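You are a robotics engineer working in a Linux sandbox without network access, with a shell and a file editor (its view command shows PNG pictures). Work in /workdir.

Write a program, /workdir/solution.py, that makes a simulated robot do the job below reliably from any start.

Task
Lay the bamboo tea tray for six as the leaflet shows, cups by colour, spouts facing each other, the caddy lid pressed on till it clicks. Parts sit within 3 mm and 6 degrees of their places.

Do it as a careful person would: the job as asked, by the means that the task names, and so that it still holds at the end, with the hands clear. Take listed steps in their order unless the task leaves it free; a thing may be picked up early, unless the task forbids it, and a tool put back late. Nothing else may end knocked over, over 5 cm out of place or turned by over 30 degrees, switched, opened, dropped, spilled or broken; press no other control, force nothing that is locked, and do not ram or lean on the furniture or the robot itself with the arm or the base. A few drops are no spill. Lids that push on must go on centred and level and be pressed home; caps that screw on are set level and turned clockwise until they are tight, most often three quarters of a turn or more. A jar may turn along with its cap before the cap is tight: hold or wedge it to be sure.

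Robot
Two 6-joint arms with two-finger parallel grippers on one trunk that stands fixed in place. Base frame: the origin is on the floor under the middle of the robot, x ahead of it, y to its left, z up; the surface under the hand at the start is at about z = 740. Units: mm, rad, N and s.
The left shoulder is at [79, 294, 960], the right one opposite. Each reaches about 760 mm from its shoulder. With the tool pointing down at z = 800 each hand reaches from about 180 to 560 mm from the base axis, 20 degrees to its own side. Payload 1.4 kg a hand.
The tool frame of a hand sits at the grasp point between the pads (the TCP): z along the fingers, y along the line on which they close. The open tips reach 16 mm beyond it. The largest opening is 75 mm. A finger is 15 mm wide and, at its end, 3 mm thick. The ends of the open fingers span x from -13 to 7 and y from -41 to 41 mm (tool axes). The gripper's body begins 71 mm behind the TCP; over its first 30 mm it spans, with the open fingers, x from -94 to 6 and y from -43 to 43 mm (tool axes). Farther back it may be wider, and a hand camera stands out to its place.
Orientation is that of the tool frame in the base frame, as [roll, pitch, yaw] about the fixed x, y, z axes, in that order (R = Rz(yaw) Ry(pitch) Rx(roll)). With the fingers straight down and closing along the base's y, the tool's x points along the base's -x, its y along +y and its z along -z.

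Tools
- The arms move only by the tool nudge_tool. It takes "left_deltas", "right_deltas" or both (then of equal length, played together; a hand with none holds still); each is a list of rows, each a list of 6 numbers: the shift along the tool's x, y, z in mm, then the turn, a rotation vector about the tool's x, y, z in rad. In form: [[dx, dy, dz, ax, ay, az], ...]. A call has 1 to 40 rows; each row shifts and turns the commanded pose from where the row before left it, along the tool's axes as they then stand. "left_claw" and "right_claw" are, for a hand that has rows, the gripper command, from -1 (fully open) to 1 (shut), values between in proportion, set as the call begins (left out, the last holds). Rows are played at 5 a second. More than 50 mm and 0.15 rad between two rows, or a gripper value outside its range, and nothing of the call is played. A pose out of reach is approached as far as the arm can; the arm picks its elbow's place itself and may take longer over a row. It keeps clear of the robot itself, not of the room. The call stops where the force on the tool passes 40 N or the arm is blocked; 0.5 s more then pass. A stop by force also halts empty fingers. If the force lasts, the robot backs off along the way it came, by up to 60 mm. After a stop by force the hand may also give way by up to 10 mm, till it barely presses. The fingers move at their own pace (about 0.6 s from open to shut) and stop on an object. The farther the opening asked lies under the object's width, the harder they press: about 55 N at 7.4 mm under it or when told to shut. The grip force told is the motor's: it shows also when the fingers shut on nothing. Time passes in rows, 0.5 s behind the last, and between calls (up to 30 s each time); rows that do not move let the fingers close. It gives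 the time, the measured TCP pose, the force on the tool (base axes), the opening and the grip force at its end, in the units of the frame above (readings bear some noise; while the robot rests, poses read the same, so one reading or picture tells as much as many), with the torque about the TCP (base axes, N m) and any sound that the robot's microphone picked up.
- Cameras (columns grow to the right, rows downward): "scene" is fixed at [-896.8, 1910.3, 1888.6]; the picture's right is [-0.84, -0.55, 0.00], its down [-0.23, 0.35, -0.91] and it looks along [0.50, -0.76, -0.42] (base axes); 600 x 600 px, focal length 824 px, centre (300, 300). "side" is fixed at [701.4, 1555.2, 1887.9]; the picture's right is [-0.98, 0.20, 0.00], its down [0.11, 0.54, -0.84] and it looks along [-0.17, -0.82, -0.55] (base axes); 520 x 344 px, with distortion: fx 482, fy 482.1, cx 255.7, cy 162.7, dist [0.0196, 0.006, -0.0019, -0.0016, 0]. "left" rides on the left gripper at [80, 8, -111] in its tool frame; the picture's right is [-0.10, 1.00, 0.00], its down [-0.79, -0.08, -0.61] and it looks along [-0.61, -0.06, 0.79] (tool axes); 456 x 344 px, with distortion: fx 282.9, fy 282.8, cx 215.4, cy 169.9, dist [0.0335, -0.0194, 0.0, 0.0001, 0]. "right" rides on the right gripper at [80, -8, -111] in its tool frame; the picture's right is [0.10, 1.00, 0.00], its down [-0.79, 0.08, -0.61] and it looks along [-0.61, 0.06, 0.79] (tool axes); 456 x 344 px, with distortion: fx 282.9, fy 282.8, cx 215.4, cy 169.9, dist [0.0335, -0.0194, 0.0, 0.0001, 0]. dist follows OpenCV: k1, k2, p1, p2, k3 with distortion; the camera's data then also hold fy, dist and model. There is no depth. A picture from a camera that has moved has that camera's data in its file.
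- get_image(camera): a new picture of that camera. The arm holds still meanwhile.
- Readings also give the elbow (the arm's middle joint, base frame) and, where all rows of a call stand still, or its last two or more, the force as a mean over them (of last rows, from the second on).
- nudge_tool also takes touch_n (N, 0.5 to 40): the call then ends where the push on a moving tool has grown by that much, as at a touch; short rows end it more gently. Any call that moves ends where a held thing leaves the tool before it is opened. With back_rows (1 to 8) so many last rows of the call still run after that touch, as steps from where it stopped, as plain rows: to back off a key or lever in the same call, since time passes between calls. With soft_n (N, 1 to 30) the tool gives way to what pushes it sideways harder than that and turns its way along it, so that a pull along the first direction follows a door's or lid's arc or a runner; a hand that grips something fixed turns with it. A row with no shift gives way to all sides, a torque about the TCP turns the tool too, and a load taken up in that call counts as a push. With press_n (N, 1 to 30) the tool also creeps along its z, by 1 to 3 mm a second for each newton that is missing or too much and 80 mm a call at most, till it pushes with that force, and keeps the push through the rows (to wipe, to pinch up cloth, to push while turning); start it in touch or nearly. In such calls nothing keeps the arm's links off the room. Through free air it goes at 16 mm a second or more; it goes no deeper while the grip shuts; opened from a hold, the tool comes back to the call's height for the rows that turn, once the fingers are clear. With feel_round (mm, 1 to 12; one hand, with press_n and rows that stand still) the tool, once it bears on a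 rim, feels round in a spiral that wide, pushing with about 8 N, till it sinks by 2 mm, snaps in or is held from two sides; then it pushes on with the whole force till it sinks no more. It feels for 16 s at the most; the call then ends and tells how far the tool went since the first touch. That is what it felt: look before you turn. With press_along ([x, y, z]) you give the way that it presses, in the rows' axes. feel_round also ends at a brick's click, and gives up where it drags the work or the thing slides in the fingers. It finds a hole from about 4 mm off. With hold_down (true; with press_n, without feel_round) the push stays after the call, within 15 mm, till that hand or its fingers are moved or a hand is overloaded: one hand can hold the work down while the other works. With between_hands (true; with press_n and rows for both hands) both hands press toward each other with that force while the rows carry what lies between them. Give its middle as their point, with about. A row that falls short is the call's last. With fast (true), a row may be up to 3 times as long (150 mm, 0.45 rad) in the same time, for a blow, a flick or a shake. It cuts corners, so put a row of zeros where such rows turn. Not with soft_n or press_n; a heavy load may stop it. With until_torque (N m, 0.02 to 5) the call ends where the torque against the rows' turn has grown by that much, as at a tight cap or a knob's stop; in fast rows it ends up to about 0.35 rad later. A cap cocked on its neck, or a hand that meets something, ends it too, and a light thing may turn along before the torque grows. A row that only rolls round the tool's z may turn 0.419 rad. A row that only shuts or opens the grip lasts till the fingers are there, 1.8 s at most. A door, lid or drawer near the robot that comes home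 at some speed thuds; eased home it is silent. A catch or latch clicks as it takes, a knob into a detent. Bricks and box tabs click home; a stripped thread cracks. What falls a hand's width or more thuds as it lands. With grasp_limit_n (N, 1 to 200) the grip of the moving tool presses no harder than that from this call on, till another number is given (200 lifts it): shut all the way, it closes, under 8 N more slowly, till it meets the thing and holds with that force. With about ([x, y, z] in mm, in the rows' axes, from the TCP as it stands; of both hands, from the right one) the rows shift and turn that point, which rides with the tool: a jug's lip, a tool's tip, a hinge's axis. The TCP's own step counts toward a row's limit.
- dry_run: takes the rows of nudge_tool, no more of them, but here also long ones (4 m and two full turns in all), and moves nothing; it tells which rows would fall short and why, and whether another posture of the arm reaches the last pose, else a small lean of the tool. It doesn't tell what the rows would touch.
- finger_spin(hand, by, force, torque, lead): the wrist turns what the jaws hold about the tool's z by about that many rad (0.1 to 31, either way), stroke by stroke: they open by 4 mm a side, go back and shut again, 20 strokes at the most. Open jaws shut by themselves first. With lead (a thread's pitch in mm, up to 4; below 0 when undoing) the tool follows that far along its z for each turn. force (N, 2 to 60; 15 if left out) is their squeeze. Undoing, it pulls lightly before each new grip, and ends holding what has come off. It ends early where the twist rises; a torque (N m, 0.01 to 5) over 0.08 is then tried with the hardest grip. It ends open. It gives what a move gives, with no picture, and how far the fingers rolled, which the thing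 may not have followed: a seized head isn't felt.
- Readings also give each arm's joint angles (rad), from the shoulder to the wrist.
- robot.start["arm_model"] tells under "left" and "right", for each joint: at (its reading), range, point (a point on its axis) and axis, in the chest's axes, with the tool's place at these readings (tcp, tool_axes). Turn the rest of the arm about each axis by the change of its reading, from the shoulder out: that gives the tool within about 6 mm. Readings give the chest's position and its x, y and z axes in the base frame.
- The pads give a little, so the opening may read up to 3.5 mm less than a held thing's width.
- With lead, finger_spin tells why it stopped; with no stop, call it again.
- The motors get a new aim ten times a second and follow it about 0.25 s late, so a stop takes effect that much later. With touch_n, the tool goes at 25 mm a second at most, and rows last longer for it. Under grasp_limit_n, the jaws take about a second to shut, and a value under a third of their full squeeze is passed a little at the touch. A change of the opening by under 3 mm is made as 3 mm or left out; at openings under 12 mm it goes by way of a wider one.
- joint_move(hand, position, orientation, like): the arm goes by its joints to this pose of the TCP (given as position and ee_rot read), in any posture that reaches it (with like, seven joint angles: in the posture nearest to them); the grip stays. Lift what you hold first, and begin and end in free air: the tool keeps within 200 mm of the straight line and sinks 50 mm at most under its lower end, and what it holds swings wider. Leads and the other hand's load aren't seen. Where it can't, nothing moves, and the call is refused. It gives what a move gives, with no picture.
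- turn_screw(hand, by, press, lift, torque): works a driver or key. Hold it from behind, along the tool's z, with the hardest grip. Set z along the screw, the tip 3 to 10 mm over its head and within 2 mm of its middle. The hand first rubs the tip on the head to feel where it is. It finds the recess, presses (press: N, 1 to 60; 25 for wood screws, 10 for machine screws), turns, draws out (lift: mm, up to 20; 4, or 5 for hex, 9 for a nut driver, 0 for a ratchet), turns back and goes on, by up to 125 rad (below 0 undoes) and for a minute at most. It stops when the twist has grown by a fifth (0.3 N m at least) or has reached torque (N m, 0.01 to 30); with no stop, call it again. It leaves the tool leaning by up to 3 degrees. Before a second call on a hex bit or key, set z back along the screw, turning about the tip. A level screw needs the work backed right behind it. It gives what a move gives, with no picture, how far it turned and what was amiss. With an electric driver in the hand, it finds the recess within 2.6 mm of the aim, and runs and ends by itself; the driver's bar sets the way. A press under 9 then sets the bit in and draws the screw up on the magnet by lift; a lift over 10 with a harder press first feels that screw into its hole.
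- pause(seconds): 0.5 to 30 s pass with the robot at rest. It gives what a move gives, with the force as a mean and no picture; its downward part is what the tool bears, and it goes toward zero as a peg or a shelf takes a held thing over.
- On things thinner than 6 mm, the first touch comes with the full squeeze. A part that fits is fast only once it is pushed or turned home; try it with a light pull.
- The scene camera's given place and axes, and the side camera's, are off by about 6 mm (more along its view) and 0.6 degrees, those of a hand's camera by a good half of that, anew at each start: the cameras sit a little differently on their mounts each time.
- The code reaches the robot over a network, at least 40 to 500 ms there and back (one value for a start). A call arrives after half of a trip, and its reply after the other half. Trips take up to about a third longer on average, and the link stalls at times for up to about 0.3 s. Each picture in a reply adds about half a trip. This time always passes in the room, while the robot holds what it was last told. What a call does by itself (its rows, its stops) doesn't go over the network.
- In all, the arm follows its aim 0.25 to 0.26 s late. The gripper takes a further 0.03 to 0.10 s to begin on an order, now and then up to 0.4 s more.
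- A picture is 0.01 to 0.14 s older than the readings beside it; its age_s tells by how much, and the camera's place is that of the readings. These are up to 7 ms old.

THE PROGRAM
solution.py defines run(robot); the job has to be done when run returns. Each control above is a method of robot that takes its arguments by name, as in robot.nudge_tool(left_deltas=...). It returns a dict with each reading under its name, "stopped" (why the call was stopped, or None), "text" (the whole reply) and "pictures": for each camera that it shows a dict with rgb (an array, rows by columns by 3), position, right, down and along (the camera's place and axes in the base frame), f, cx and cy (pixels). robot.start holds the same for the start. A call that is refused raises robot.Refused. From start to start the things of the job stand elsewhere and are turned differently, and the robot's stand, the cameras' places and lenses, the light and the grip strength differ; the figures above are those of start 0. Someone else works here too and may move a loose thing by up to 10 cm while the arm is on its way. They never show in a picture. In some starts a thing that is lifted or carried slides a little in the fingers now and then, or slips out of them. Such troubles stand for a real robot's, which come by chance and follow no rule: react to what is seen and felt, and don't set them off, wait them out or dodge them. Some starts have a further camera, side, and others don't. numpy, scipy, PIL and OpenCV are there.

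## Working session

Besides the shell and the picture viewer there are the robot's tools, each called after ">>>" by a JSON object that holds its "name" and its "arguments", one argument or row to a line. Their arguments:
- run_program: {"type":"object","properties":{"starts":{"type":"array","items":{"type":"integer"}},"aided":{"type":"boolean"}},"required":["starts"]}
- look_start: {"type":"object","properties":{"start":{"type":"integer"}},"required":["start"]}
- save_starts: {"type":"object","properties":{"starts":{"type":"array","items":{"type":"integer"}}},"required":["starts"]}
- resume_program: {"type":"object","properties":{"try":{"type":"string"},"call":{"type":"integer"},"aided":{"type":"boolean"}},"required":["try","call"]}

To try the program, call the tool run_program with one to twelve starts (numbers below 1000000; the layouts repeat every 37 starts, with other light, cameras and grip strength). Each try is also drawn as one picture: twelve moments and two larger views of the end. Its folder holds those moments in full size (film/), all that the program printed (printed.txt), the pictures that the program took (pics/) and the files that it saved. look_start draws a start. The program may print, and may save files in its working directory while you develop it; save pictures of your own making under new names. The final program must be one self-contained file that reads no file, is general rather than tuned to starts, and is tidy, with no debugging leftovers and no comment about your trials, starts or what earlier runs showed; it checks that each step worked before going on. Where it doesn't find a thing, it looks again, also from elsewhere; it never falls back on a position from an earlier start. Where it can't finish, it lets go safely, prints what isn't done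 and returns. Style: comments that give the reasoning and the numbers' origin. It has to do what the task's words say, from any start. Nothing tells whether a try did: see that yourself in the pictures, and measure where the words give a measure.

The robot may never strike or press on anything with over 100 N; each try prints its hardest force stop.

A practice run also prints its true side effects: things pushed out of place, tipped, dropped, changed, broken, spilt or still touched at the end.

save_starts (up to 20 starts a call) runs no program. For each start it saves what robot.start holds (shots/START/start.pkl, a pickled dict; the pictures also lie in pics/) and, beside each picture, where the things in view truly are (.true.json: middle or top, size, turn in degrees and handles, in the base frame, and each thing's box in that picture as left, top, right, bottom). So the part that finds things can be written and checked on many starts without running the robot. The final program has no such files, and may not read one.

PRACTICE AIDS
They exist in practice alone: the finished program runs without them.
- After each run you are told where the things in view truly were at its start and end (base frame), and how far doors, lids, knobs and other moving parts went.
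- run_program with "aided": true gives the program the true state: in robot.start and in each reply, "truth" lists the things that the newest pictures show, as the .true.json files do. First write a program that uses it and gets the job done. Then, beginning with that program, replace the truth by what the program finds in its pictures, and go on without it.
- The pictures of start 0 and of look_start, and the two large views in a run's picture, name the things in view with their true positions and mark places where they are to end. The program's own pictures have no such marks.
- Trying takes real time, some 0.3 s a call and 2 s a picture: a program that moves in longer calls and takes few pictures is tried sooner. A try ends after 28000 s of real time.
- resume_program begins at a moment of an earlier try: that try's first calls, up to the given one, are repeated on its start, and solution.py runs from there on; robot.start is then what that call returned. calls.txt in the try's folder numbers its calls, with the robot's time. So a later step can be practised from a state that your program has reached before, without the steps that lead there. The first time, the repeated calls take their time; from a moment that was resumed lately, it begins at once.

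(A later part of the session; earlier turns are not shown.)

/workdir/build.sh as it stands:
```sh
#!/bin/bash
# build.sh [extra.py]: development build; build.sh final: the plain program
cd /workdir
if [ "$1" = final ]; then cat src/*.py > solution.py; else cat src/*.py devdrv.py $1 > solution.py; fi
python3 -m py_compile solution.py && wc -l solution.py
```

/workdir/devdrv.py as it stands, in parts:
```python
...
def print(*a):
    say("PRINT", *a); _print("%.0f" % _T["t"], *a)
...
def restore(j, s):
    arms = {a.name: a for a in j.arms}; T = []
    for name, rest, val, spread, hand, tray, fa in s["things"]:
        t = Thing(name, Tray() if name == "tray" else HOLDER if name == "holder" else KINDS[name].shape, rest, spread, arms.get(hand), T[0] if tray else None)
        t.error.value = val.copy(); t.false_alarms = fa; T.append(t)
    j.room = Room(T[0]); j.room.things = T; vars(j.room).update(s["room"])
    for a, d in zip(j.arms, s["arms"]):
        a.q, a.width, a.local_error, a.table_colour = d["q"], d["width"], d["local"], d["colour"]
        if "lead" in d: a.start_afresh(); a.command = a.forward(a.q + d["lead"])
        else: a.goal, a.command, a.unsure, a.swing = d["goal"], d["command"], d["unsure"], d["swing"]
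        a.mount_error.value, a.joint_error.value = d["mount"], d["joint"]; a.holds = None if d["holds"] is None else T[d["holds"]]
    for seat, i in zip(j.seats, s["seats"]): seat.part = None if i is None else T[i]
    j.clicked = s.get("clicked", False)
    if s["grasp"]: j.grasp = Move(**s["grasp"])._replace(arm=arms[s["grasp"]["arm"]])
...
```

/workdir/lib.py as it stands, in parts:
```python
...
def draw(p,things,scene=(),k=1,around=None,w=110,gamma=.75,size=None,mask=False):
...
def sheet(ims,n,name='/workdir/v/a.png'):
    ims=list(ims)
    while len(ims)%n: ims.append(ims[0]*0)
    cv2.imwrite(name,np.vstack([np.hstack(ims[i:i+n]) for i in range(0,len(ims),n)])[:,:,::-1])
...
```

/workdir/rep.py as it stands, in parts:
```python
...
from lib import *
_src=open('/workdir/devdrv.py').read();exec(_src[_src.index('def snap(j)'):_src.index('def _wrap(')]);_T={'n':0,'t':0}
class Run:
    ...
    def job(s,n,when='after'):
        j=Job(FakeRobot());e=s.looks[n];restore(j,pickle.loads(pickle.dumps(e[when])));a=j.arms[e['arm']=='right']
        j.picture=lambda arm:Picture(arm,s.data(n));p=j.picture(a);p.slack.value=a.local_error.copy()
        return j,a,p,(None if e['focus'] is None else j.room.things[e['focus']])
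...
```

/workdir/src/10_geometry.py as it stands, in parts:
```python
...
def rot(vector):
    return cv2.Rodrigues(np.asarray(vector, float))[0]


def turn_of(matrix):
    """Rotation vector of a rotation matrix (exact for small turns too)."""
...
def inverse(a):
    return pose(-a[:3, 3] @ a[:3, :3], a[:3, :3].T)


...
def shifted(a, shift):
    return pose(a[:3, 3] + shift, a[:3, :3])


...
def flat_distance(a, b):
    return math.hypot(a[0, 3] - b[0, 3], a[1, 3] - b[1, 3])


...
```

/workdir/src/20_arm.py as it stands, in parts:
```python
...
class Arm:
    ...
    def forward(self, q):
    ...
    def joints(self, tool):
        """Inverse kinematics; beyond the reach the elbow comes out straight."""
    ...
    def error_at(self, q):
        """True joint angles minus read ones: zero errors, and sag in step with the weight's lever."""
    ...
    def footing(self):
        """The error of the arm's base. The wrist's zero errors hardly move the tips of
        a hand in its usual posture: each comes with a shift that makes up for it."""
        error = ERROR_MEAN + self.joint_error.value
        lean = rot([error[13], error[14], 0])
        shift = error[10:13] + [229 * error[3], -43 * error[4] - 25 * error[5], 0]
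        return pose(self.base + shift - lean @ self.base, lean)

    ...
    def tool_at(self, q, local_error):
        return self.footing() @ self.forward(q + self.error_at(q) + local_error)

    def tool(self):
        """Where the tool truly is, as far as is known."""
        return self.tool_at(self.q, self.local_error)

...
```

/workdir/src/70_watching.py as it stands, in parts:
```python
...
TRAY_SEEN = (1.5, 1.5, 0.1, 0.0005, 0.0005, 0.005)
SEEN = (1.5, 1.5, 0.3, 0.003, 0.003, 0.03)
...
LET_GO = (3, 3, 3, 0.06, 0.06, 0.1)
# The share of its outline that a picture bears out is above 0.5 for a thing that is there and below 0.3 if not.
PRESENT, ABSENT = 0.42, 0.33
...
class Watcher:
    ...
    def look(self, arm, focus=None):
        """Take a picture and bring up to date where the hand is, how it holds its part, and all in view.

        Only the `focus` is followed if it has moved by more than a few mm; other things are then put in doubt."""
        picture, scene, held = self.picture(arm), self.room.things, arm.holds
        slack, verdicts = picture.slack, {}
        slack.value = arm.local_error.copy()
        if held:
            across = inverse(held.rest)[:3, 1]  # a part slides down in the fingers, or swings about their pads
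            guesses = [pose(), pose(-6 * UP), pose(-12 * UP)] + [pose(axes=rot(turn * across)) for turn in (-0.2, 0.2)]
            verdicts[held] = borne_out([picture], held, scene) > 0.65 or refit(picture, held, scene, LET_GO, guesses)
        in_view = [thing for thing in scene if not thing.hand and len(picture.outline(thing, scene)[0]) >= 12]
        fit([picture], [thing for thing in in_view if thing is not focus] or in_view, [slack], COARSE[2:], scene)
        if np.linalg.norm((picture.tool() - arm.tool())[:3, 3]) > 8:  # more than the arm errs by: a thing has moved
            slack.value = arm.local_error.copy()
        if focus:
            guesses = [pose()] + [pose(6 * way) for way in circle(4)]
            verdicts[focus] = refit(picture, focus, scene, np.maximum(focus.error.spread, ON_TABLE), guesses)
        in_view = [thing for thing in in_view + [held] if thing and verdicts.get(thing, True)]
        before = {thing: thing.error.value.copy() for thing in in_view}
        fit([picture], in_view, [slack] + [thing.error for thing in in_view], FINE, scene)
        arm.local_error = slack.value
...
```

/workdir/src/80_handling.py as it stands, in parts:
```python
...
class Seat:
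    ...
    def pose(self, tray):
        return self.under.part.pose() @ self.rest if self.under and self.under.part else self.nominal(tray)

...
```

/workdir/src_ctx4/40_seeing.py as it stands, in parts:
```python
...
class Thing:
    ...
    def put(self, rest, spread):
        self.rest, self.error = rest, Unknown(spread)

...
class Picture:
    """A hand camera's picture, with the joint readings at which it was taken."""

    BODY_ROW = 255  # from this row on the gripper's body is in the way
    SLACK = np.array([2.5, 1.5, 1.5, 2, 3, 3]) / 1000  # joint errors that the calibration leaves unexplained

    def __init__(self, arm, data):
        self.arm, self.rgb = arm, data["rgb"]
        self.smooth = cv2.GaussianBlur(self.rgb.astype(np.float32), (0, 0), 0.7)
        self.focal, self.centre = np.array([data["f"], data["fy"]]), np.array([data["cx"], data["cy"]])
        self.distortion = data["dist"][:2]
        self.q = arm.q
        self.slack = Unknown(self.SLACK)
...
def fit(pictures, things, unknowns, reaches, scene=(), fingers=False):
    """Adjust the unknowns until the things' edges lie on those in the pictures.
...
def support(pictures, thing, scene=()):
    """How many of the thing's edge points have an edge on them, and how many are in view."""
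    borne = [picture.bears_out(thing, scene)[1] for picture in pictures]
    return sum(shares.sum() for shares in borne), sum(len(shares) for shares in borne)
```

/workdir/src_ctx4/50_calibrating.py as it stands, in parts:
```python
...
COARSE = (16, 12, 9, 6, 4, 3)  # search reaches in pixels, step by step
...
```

```bash
cd /workdir && export OMP_NUM_THREADS=1 && python3 - <<'EOF'
def sub(f,a,b):
    s=open(f).read();assert a in s,(f,a);open(f,'w').write(s.replace(a,b,1))
sub('src/70_watching.py','''        slack.value = arm.local_error.copy()
        if held:''','''        slack.value, slack.spread = arm.local_error.copy(), 2.5 * slack.spread  # far from the calibrated postures
        if held:''')
EOF
cat > y1.py <<'EOF'
from rep import *
ims=[]
for run,n in (('012_start0',358),('012_start0',482),('012_start0',543),('012_start0',381),('012_start1',147),('012_start1',244)):
    r=Run(run);j,a,p,f=r.job(n,'before');t0=a.tool();p=j.look(a,f);S=j.room.things
    print(n,(a.tool()-t0)[:3,3],a.local_error*1000,[t.name for t in j.doubted],[(t.name,'%d/%d'%support([p],t,S)) for t in S if support([p],t,S)[1]>25])
    ims.append(draw(p,S,S,k=1.0))
sheet(ims,3)
EOF
rm -f v/a.png; python3 y1.py
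```

```text
358 [-0.7   0.83 -0.94] [ 2.5   3.03  1.56 -0.48  0.06 -2.68] [] [('tray', '40/78'), ('stand', '92/112'), ('white cup', '26/59'), ('white cup', '20/50')]
482 [ 0.18  0.21 -0.1 ] [ 2.48  1.89  0.29 -0.84  5.35  0.9 ] ['caddy'] [('tray', '56/79'), ('teapot', '59/79'), ('pitcher', '35/45'), ('caddy', '18/57'), ('stand', '31/42'), ('stand', '62/78'), ('stand', '38/43'), ('stand', '51/59'), ('white cup', '66/70'), ('green cup', '26/32'), ('strainer', '35/45'), ('teapot lid', '25/46'), ('brush', '20/31')]
543 [-1.13  0.92 -0.38] [1.26 0.8  1.27 2.43 2.75 1.19] [] [('tray', '17/38'), ('holder', '22/26'), ('green cup', '57/70')]
381 [ 2.21 -1.86 -1.15] [ -5.81   3.49  -0.82  -1.84  -1.24 -10.24] [] [('tray', '98/133'), ('pitcher', '23/31'), ('stand', '76/112'), ('stand', '24/32'), ('stand', '55/73'), ('stand', '31/40'), ('stand', '55/77')]
147 [-0.45  0.71 -0.5 ] [ 0.39  1.22  1.07  0.72  1.83 -0.8 ] ['stand'] [('stand', '18/67'), ('strainer', '82/111'), ('green cup', '8/39')]
244 [ 0.17  1.17 -1.39] [ 1.87  2.37  0.85  1.29 -0.37 -1.13] ['stand'] [('tray', '182/285'), ('holder', '24/32'), ('pitcher', '56/85'), ('caddy lid', '30/35'), ('stand', '19/65'), ('strainer', '42/78'), ('green cup', '36/52'), ('green cup', '4/29'), ('brush', '46/66'), ('caddy', '46/66')]
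```

View /workdir/v/a.png

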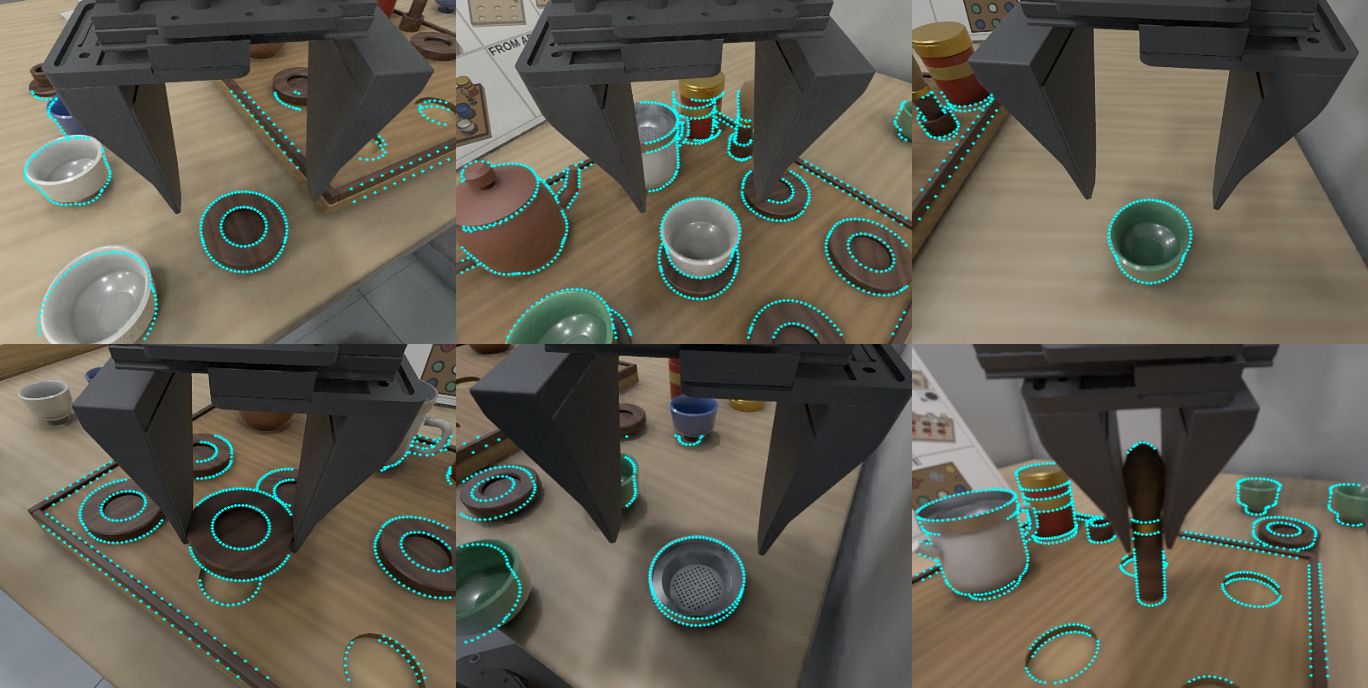

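```bash
cd /workdir && export OMP_NUM_THREADS=1 && grep -n "zeros(6)\|eye(6)\|local_error" src/*.py | cut -c1-170
```

```text
src/20_arm.py:39:        self.local_error = np.zeros(6)  # what the latest picture added to these
src/20_arm.py:105:    def tool_at(self, q, local_error):
src/20_arm.py:106:        return self.footing() @ self.forward(q + self.error_at(q) + local_error)
src/20_arm.py:110:        return self.tool_at(self.q, self.local_error)
src/20_arm.py:113:        true = self.joints(inverse(self.footing()) @ tool) - self.local_error
src/20_arm.py:200:        return self.tool_at(self.goal, self.local_error)
src/20_arm.py:218:            here, *moved = [apply(self.tool_at(q + 1e-4 * way, self.local_error), point) for way in (0, *ways)]
src/20_arm.py:221:        return self.tool_at(q, self.local_error)
src/20_arm.py:228:        heights = np.array([apply(self.forward(self.goal + 1e-4 * way), point)[2] for way in (0, *np.eye(6))])
src/50_calibrating.py:18:    for guess in np.vstack([np.zeros(6), 5 * np.eye(6)[:3], -5 * np.eye(6)[:3]]):
src/50_calibrating.py:78:            picture.slack.value = np.zeros(6)
src/50_calibrating.py:91:    for guess in np.vstack([np.zeros(6), 0.04 * np.eye(6)[[0, 2, 3, 5]], -0.04 * np.eye(6)[[0, 2, 3, 5]]]):
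src/50_calibrating.py:99:    slack.spread, slack.value = narrow, best if score > 5 else np.zeros(6)
src/65_planning.py:130:            tools = [arm.tool_at(at(share), arm.local_error) for share in np.linspace(0, 1, 21)]
src/70_watching.py:122:        slack.value, slack.spread = arm.local_error.copy(), 2.5 * slack.spread  # far from the calibrated postures
src/70_watching.py:130:            slack.value = arm.local_error.copy()
src/70_watching.py:137:        arm.local_error = slack.value
src/70_watching.py:165:            arm.local_error = np.zeros(6)  # it held for the old posture only
src/70_watching.py:204:        picture.slack.value = np.zeros(6)
src/70_watching.py:205:        picture.arm.local_error = np.zeros(6)
src/80_handling.py:102:            arm, arm.tool_at(top - step, arm.local_error), arm.width, columns, held=arm.holds)))
src/80_handling.py:115:        self.went(arm, arm.glide(arm.tool_at(arm.reading_for(shifted(tool, RUN_UP * UP)) - step, arm.local_error), 15))
```

```bash
cd /workdir && export OMP_NUM_THREADS=1 && python3 - <<'EOF'
def sub(f,a,b):
    s=open(f).read();assert a in s,(f,a);open(f,'w').write(s.replace(a,b))
f='src/20_arm.py'
sub(f,'self.local_error = np.zeros(6)  # what the latest picture added to these','self.local_error = np.zeros(9)  # what the latest picture added to these: six joint errors and a shift')
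sub(f,'''    def tool_at(self, q, local_error):
        return self.footing() @ self.forward(q + self.error_at(q) + local_error)''','''    def tool_at(self, q, local_error=None):
        error = self.local_error if local_error is None else local_error
        return shifted(self.footing() @ self.forward(q + self.error_at(q) + error[:6]), error[6:])''')
sub(f,'self.joints(inverse(self.footing()) @ tool) - self.local_error','self.joints(inverse(self.footing()) @ shifted(tool, -self.local_error[6:])) - self.local_error[:6]')
sub(f,', self.local_error)',')')
f='src/50_calibrating.py'
sub(f,'picture.slack.value = np.zeros(6)','picture.slack.value = np.zeros(9)')
sub(f,'np.vstack([np.zeros(6), 0.04 * np.eye(6)[[0, 2, 3, 5]], -0.04 * np.eye(6)[[0, 2, 3, 5]]])','np.vstack([np.zeros(9), 0.04 * np.eye(9)[[0, 2, 3, 5]], -0.04 * np.eye(9)[[0, 2, 3, 5]]])')
sub(f,'best if score > 5 else np.zeros(6)','best if score > 5 else np.zeros(9)')
sub('src/65_planning.py',', arm.local_error)',')')
sub('src/80_handling.py',', arm.local_error)',')')
f='src/70_watching.py'
sub(f,'np.zeros(6)','np.zeros(9)')
sub(f,"arm.local_error.copy(), 2.5 * slack.spread  # far from the calibrated postures","arm.local_error.copy(), AT_WORK")
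sub(f,"# The share of its outline","# The arms work lower down than they were calibrated, where their model errs by some mm more.\nAT_WORK = Picture.SLACK * [1, 1, 1, 1.5, 1.5, 1.5, 30, 15, 15]\n# The share of its outline")
sub('src/40_seeing.py','''    SLACK = np.array([2.5, 1.5, 1.5, 2, 3, 3]) / 1000  # joint errors that the calibration leaves unexplained''','''    # What the calibration leaves unexplained: errors of the joints, and a shift.
    SLACK = np.array([0.0025, 0.0015, 0.0015, 0.002, 0.003, 0.003, 0.1, 0.1, 0.1])''')
sub('devdrv.py','d["q"], d["width"], d["local"], d["colour"]','d["q"], d["width"], np.r_[d["local"], 0, 0, 0][:9], d["colour"]')
EOF
cat > y4.py <<'EOF'
from rep import *
r=Run(sys.argv[1]);first=r.job(min(r.looks),'before')[0].room
for n in sorted(r.looks):
    if n>int(sys.argv[2]): break
    j,a,p,f=r.job(n,'before')
    if f is None or n in (550,565): continue
    a.local_error=np.zeros(9);j.room.tray.put(first.tray.pose(),TRAY_SEEN)
    for t,t0 in zip(j.room.things,first.things):
        if not t.tray and not t.hand and t.name==t0.name and flat_distance(t.pose(),t0.pose())<8: t.put(t0.pose(),SEEN)
    t0=a.tool();f0=f.pose();p=j.look(a,f);S=j.room.things
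    R=rot([0,0,a.q[0]])
    print(n,a.name[0],'r %.0f z %.0f'%(np.hypot(*(t0[:2,3]-a.base[:2])),t0[2,3]),(a.q*100).round(),'d',(a.tool()-t0)[:3,3]@R,'turn',1000*turn_of(a.tool()[:3,:3]@t0[:3,:3].T)@R,'f',(f.pose()-f0)[:3,3]@R,'%d/%d'%support([p],S[0],S),[t.name for t in j.doubted])
EOF
python3 y4.py 012_start0 610 | sort -k4 -n | sed 's/  */ /g' | cut -c1-170
```

```text
467 l r 228 z 824 [ -9. 8. 240. 55. -2. 35.] d [-2.8 0.15 -1.57] turn [-0.06 2.64 -0.18] f [0.65 0. 0.13] 11/13 []
374 r r 241 z 810 [ 31. 19. 235. 50. 4. 1.] d [ 0.67 -0.4 -1.25] turn [ 0.54 0.63 -1.02] f [ 4.9 -1.01 -0.1 ] 44/92 []
358 l r 250 z 809 [-40. 21. 232. 50. 0. 4.] d [-0.2 0.8 -1.65] turn [0.44 2.26 2.83] f [ 4.39 1.15 -0.07] 41/78 ['white cup']
58 l r 269 z 839 [ 45. 10. 230. 53. 11. -44.] d [-1.48 -0.43 -1.19] turn [-1.1 2.32 -1.85] f [1.27 0.22 0.24] 0/0 []
543 r r 272 z 825 [ -8. 25. 219. 60. 3. 0.] d [-0.21 0.24 -0.24] turn [ 0.68 0.37 -1.04] f [ 3.69 -0.01 -0.01] 21/39 []
143 r r 316 z 809 [-24. 26. 231. 34. -53. 111.] d [-0.79 -0.22 -1.36] turn [1.81 1.62 0.32] f [ 4.42 -0.09 0.21] 0/0 []
405 r r 319 z 825 [ 67. 41. 197. 67. 1. 16.] d [-2.32 0.09 -0.72] turn [-0.06 1.67 -0.91] f [-0.64 1.62 1.38] 126/157 []
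371 l r 330 z 827 [-69. 43. 192. 67. 3. -22.] d [-2.47 -1.25 -1.5 ] turn [ 1.36 3.76 -1.09] f [-1.02 -0.63 0.71] 143/169 []
540 l r 332 z 855 [-72. 36. 188. 74. 3. 2.] d [-1.61 -0.21 -1.02] turn [ 0.65 3.82 -0.01] f [1.44 0.26 0.24] 136/155 []
583 l r 332 z 824 [ -2. 43. 193. 65. 1. 1.] d [-1.91 -0.48 -1.11] turn [-0.67 1.26 -1.3 ] f [ 0.57 -0.02 0.21] 22/29 []
407 r r 346 z 827 [ 1. 33. 208. 43. 4. -7.] d [-2.22 -0.34 -1.14] turn [-2.1 3.72 -0.87] f [ 0.35 0.33 -0.04] 23/55 []
389 r r 347 z 809 [ 23. 52. 187. 65. -0. 29.] d [-0.72 -0.26 -1.26] turn [-1.07 1.02 1.11] f [ 2.36 -0.28 0.13] 26/40 []
442 r r 357 z 827 [-11. 38. 200. 49. -9. 38.] d [-1.72 0.5 -1.19] turn [0.34 2.12 0.9 ] f [-3.13 -0.94 -0.09] 0/0 []
320 l r 363 z 809 [-32. 48. 192. 56. -12. 73.] d [-2.1 0.21 -1.86] turn [0.56 2.6 0.24] f [ 0.67 -0.35 0. ] 85/117 []
43 l r 375 z 835 [ 24. 46. 183. 63. 10. -39.] d [-1.06 -1.12 -0.35] turn [-1.28 1.41 -1.26] f [ 0.18 -0.14 0.02] 0/0 []
176 r r 381 z 835 [ 71. 51. 176. 67. 13. -50.] d [-1.68 1.12 -0.56] turn [-0.12 2.57 1.98] f [-1.31 -0.98 -0.27] 205/280 []
355 r r 381 z 825 [ 53. 54. 175. 73. -12. 80.] d [-2.36 -0.24 -0.92] turn [-0.14 4.06 -0.76] f [-1.23 1.21 0.53] 89/114 []
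580 r r 386 z 847 [ 86. 60. 156. 88. 3. 5.] d [-1.13 0.47 -1.01] turn [-0.22 1.44 -0.2 ] f [ 1.4 -0.04 -1.09] 65/72 ['green cup']
387 r r 388 z 826 [ 84. 63. 161. 80. -0. 32.] d [-1.39 0.58 -1.09] turn [-0.42 2.61 0.06] f [-0.56 0.46 1.04] 93/118 []
513 r r 388 z 856 [ 53. 50. 169. 77. -8. 53.] d [-1.06 0.02 -1.5 ] turn [-0.05 2.42 0.29] f [ 0.23 1.03 -0.17] 57/79 []
318 l r 398 z 826 [-58. 56. 170. 65. 7. -24.] d [-1.37 -0.21 -1.35] turn [ 0.36 3.2 -0.1 ] f [-0.63 -0.35 0.21] 100/149 []
516 l r 401 z 826 [ -7. 66. 155. 80. -0. 8.] d [-0.9 -0.44 -0.3 ] turn [-0.13 -0.18 -1.23] f [0.53 0. 0.14] 35/42 []
113 r r 406 z 840 [-24. 59. 161. 74. 10. -39.] d [-1.47 -0.8 -0.49] turn [-1.61 3.73 -0.51] f [-0.19 -0.28 -0.06] 5/7 []
342 r r 434 z 808 [ 17. 74. 149. 70. -0. 15.] d [-0.9 -0.27 -0.89] turn [ 0.07 0.93 -1.12] f [ 0.1 0.06 -0.07] 28/56 []
485 r r 435 z 826 [ -0. 71. 146. 76. 3. -3.] d [-1.33 0.81 -0.33] turn [0.97 0.22 0.94] f [0.1 0.39 0.04] 14/28 []
558 r r 435 z 825 [ -8. 81. 131. 93. -1. 40.] d [ 0.43 0.12 -0.33] turn [ 0.59 0.03 -0.02] f [-0.11 -0.03 0.02] 0/0 []
302 l r 441 z 810 [-25. 74. 148. 68. -1. 14.] d [-0.14 1.99 -0.32] turn [1.15 0.07 1.38] f [ 0.78 -0.3 -0.05] 35/45 []
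482 l r 449 z 854 [-75. 80. 117. 100. -2. -1.] d [-0.35 -0.07 -0.92] turn [2.57 1.08 0.55] f [0.25 0.38 0.53] 57/82 ['caddy']
339 l r 450 z 826 [-76. 76. 136. 79. 5. -16.] d [-0.94 -0.47 -1.32] turn [-0.14 2.04 -0.93] f [-1.6 -0.73 0.58] 84/141 []
601 l r 461 z 854 [-102. 85. 107. 104. 1. -17.] d [-0.57 -0.42 -1.29] turn [ 1.89 2.13 -0.38] f [-0.16 0.1 0.83] 69/83 []
269 r r 470 z 880 [ 33. 64. 137. 77. 23. -55.] d [ 0.3 -0.42 -0.85] turn [0.72 0.86 0.16] f [ 0.09 -0.2 1.2 ] 95/137 []
222 r r 472 z 856 [ 34. 76. 125. 89. 24. -81.] d [-0.42 -0.47 -1.12] turn [-1.5 0.69 -0.37] f [-0.54 -0.59 0.93] 184/249 []
226 r r 475 z 855 [ 33. 96. 91. 120. -3. 72.] d [-0.45 0.31 -0.19] turn [ 3.86 -0.07 1.16] f [0.03 0.97 0.93] 47/71 []
254 r r 478 z 862 [ 33. 97. 85. 122. -2. 60.] d [-0.77 0.02 -0.64] turn [2.97 0.44 0.4 ] f [ 0.7 -0.35 2.41] 48/72 []
110 l r 486 z 894 [-50. 74. 114. 92. 0. 2.] d [ 0.27 0.15 -0.22] turn [ 0.5 -1.39 -0.9 ] f [ 0.35 -0.92 0.5 ] 148/179 []
56 l r 488 z 850 [-51. 91. 100. 104. -12. 75.] d [-0.03 0.21 -0.82] turn [-0.2 0.24 0.46] f [-0.13 1.01 0.24] 235/292 []
86 l r 491 z 882 [-51. 92. 86. 116. -11. 63.] d [-0.15 0.52 -0.44] turn [ 2.25 -0.3 0.08] f [ 0.26 -1.3 1.05] 189/231 []
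198 r r 495 z 871 [ 53. 96. 83. 114. 10. -36.] d [-0.36 0.06 -0.97] turn [-0.03 1.17 0.79] f [-1.6 0.6 0.55] 141/181 []
141 r r 499 z 860 [ 54. 98. 84. 113. 14. -62.] d [-0.24 -0.22 -1.05] turn [-1.41 0.64 0.83] f [-0.77 0.04 0.28] 171/222 []
464 r r 507 z 850 [ 85. 90. 103. 89. 0. 6.] d [-0.72 0.42 0.04] turn [ 0.5 -1.03 -2.15] f [ 2.24 -0.67 0.09] 92/99 []
272 l r 511 z 862 [ -0. 68. 141. 51. 1. 2.] d [ 2.21 -0.62 0.08] turn [-1.02 -1.31 -0.48] f [-0.3 0.17 0.09] 0/0 []
200 r r 516 z 840 [15. 96. 97. 91. -5. 23.] d [ 0.45 -0.24 -0.37] turn [1.58 0.54 0.07] f [-0.35 -0.4 0.06] 16/17 []
88 l r 518 z 816 [-16. 97. 102. 82. 5. -14.] d [-0.03 -0.43 -0.78] turn [-2.37 -1.26 0.06] f [ 0.73 -0.04 -0.19] 6/10 []
256 r r 544 z 806 [-16. 101. 103. 69. 9. -18.] d [ 0.59 -0.58 -0.74] turn [-0.43 0.55 -0.59] f [-0.23 0.31 0.04] 0/0 []
300 l r 565 z 844 [-85. 97. 95. 68. -0. 0.] d [ 0.84 -0.27 -0.17] turn [-0.54 -0.84 -1.75] f [-0.96 -0.03 1.23] 59/97 []
```

```bash
cd /workdir && export OMP_NUM_THREADS=1 && python3 - <<'EOF'
def sub(f,a,b):
    s=open(f).read();assert a in s,(f,a);open(f,'w').write(s.replace(a,b))
f='src/70_watching.py'
sub(f,"fit([picture], [thing for thing in in_view if thing is not focus] or in_view, [slack], COARSE[2:], scene)","fit([picture], in_view, [slack], COARSE[1:], scene)")
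sub(f,"[:3, 3]) > 8:  # more","[:3, 3]) > 9:  # more")
EOF
python3 y4.py 012_start0 610 | sort -k4 -n | sed 's/  */ /g' | cut -c1-170 | sed 's/turn.*\] f/f/' | head -14;  python3 y4.py 012_start1 300 | sort -k4 -n | sed 's/  */ /g' | cut -c1-170 | sed 's/turn.*\] f/f/' ; ./build.sh
```

```text
467 l r 228 z 824 [ -9. 8. 240. 55. -2. 35.] d [-3.26 0.14 -1.6 ] f [ 0.21 -0.03 0.07] 11/13 []
374 r r 241 z 810 [ 31. 19. 235. 50. 4. 1.] d [-3.42 0.65 -1.25] f [ 0.69 0.05 -0.17] 80/94 []
358 l r 250 z 809 [-40. 21. 232. 50. 0. 4.] d [-4.11 -0.29 -1.86] f [ 0.18 -0.07 -0.15] 66/77 []
58 l r 269 z 839 [ 45. 10. 230. 53. 11. -44.] d [-2.29 -0.6 -1.34] f [ 0.38 -0.01 0.12] 0/0 []
543 r r 272 z 825 [ -8. 25. 219. 60. 3. 0.] d [-3.15 0.01 -0.37] f [ 0.6 -0.29 -0.04] 18/38 []
143 r r 316 z 809 [-24. 26. 231. 34. -53. 111.] d [-1.26 -0.3 -1.8 ] f [ 2.26 -0.03 0.21] 0/0 []
405 r r 319 z 825 [ 67. 41. 197. 67. 1. 16.] d [-2.39 -0.29 -1.21] f [-0.87 1.01 0.9 ] 135/155 []
371 l r 330 z 827 [-69. 43. 192. 67. 3. -22.] d [-2.49 -1.25 -1.61] f [-1.1 -0.7 0.61] 143/169 []
540 l r 332 z 855 [-72. 36. 188. 74. 3. 2.] d [-1.63 -0.22 -1.01] f [1.41 0.22 0.24] 135/155 []
583 l r 332 z 824 [ -2. 43. 193. 65. 1. 1.] d [-1.99 -0.54 -1.14] f [ 0.51 -0.07 0.17] 22/29 []
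407 r r 346 z 827 [ 1. 33. 208. 43. 4. -7.] d [-2.2 -0.45 -1.13] f [ 0.38 0.2 -0.05] 23/55 []
389 r r 347 z 809 [ 23. 52. 187. 65. -0. 29.] d [-2.43 -0.18 -1.55] f [ 0.48 -0.23 -0.07] 25/42 []
442 r r 357 z 827 [-11. 38. 200. 49. -9. 38.] d [ 0.47 1.12 -0.95] f [-0.74 -0.33 -0.05] 0/0 ['blue cup']
320 l r 363 z 809 [-32. 48. 192. 56. -12. 73.] d [-2.63 0.32 -1.89] f [ 0.08 -0.23 0.03] 85/117 []
68 l r 206 z 840 [ 9. -8. 248. 58. -2. 26.] d [-2.44 -0.36 -1.21] f [ 0.04 -0.26 -0.02] 11/13 []
147 r r 248 z 811 [-52. 16. 237. 54. 4. -91.] d [-1.93 0. -0.35] f [4.35 0.35 0.12] 1/5 ['stand', 'green cup']
251 r r 318 z 879 [ 67. 22. 197. 74. -3. 6.] d [-1.07 0.23 0.05] f [-0.29 -1.6 -0.11] 213/308 []
123 r r 330 z 838 [-33. 39. 193. 74. 4. -74.] d [-3.38 -0.24 -0.36] f [-0.18 -0.4 0.1 ] 8/17 []
281 r r 374 z 880 [ 35. 32. 184. 66. 3. -13.] d [-0.05 -0.63 0.42] f [ 0.83 -1.26 1.43] 110/158 []
279 r r 375 z 848 [ 36. 46. 177. 71. -10. 39.] d [-2.13 0.02 -0.63] f [-2.36 2.16 1.82] 54/81 []
177 r r 420 z 841 [ 2. 71. 140. 91. -0. -20.] d [-1.41 -0.73 -0.55] f [ 4.97 -1.55 0.21] 78/92 []
214 r r 433 z 883 [ 29. 72. 122. 109. -9. 59.] d [-1.12 -0.1 -0.13] f [-0.15 0.45 2.21] 43/66 []
190 r r 436 z 857 [ 29. 74. 129. 101. -10. 72.] d [-1.1 -0.39 -0.72] f [-0.46 -0.25 1.91] 45/67 []
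98 l r 439 z 819 [-37. 71. 149. 69. 1. -5.] d [-1.14 -0.48 -1.08] f [ 0.55 -0.22 -0.14] 50/61 []
169 r r 446 z 875 [ 53. 80. 110. 112. 2. -34.] d [-0.16 -0.49 -1.21] f [-0.52 1.2 0.36] 143/176 []
171 r r 447 z 837 [ 14. 83. 121. 98. 1. -33.] d [-1.17 -0.43 0.01] f [0. 0. 0.] 96/113 ['caddy']
145 r r 454 z 857 [ 47. 75. 126. 109. -14. 153.] d [-1.32 0.05 -0.73] f [0.38 0.56 0.47] 159/192 []
217 l r 454 z 867 [-17. 43. 179. 34. 3. -1.] d [ 1.26 -0.07 -0.26] f [-0.27 0.14 0.04] 0/0 []
192 r r 472 z 805 [-12. 99. 104. 99. -2. -8.] d [-1.36 -0.64 -0.08] f [ 0.35 0.05 -0.02] 0/0 []
96 l r 478 z 882 [-64. 94. 82. 122. -5. 45.] d [-0.4 0.2 -1.03] f [-0.38 0.37 0.7 ] 188/237 []
120 l r 480 z 896 [-62. 85. 93. 111. -1. 8.] d [-0.58 0.32 -1.22] f [-0.92 -0.11 1.33] 172/226 []
66 l r 482 z 850 [ -76. 88. 109. 115. 61. -167.] d [ 0.31 -1.81 -1.35] f [-0.09 -1.49 1.13] 64/74 []
43 l r 615 z 827 [ -6. 111. 78. 60. -16. 26.] d [-0.38 -0.05 0.14] f [ 0.22 -0.13 -0. ] 0/0 []
2139 solution.py
```

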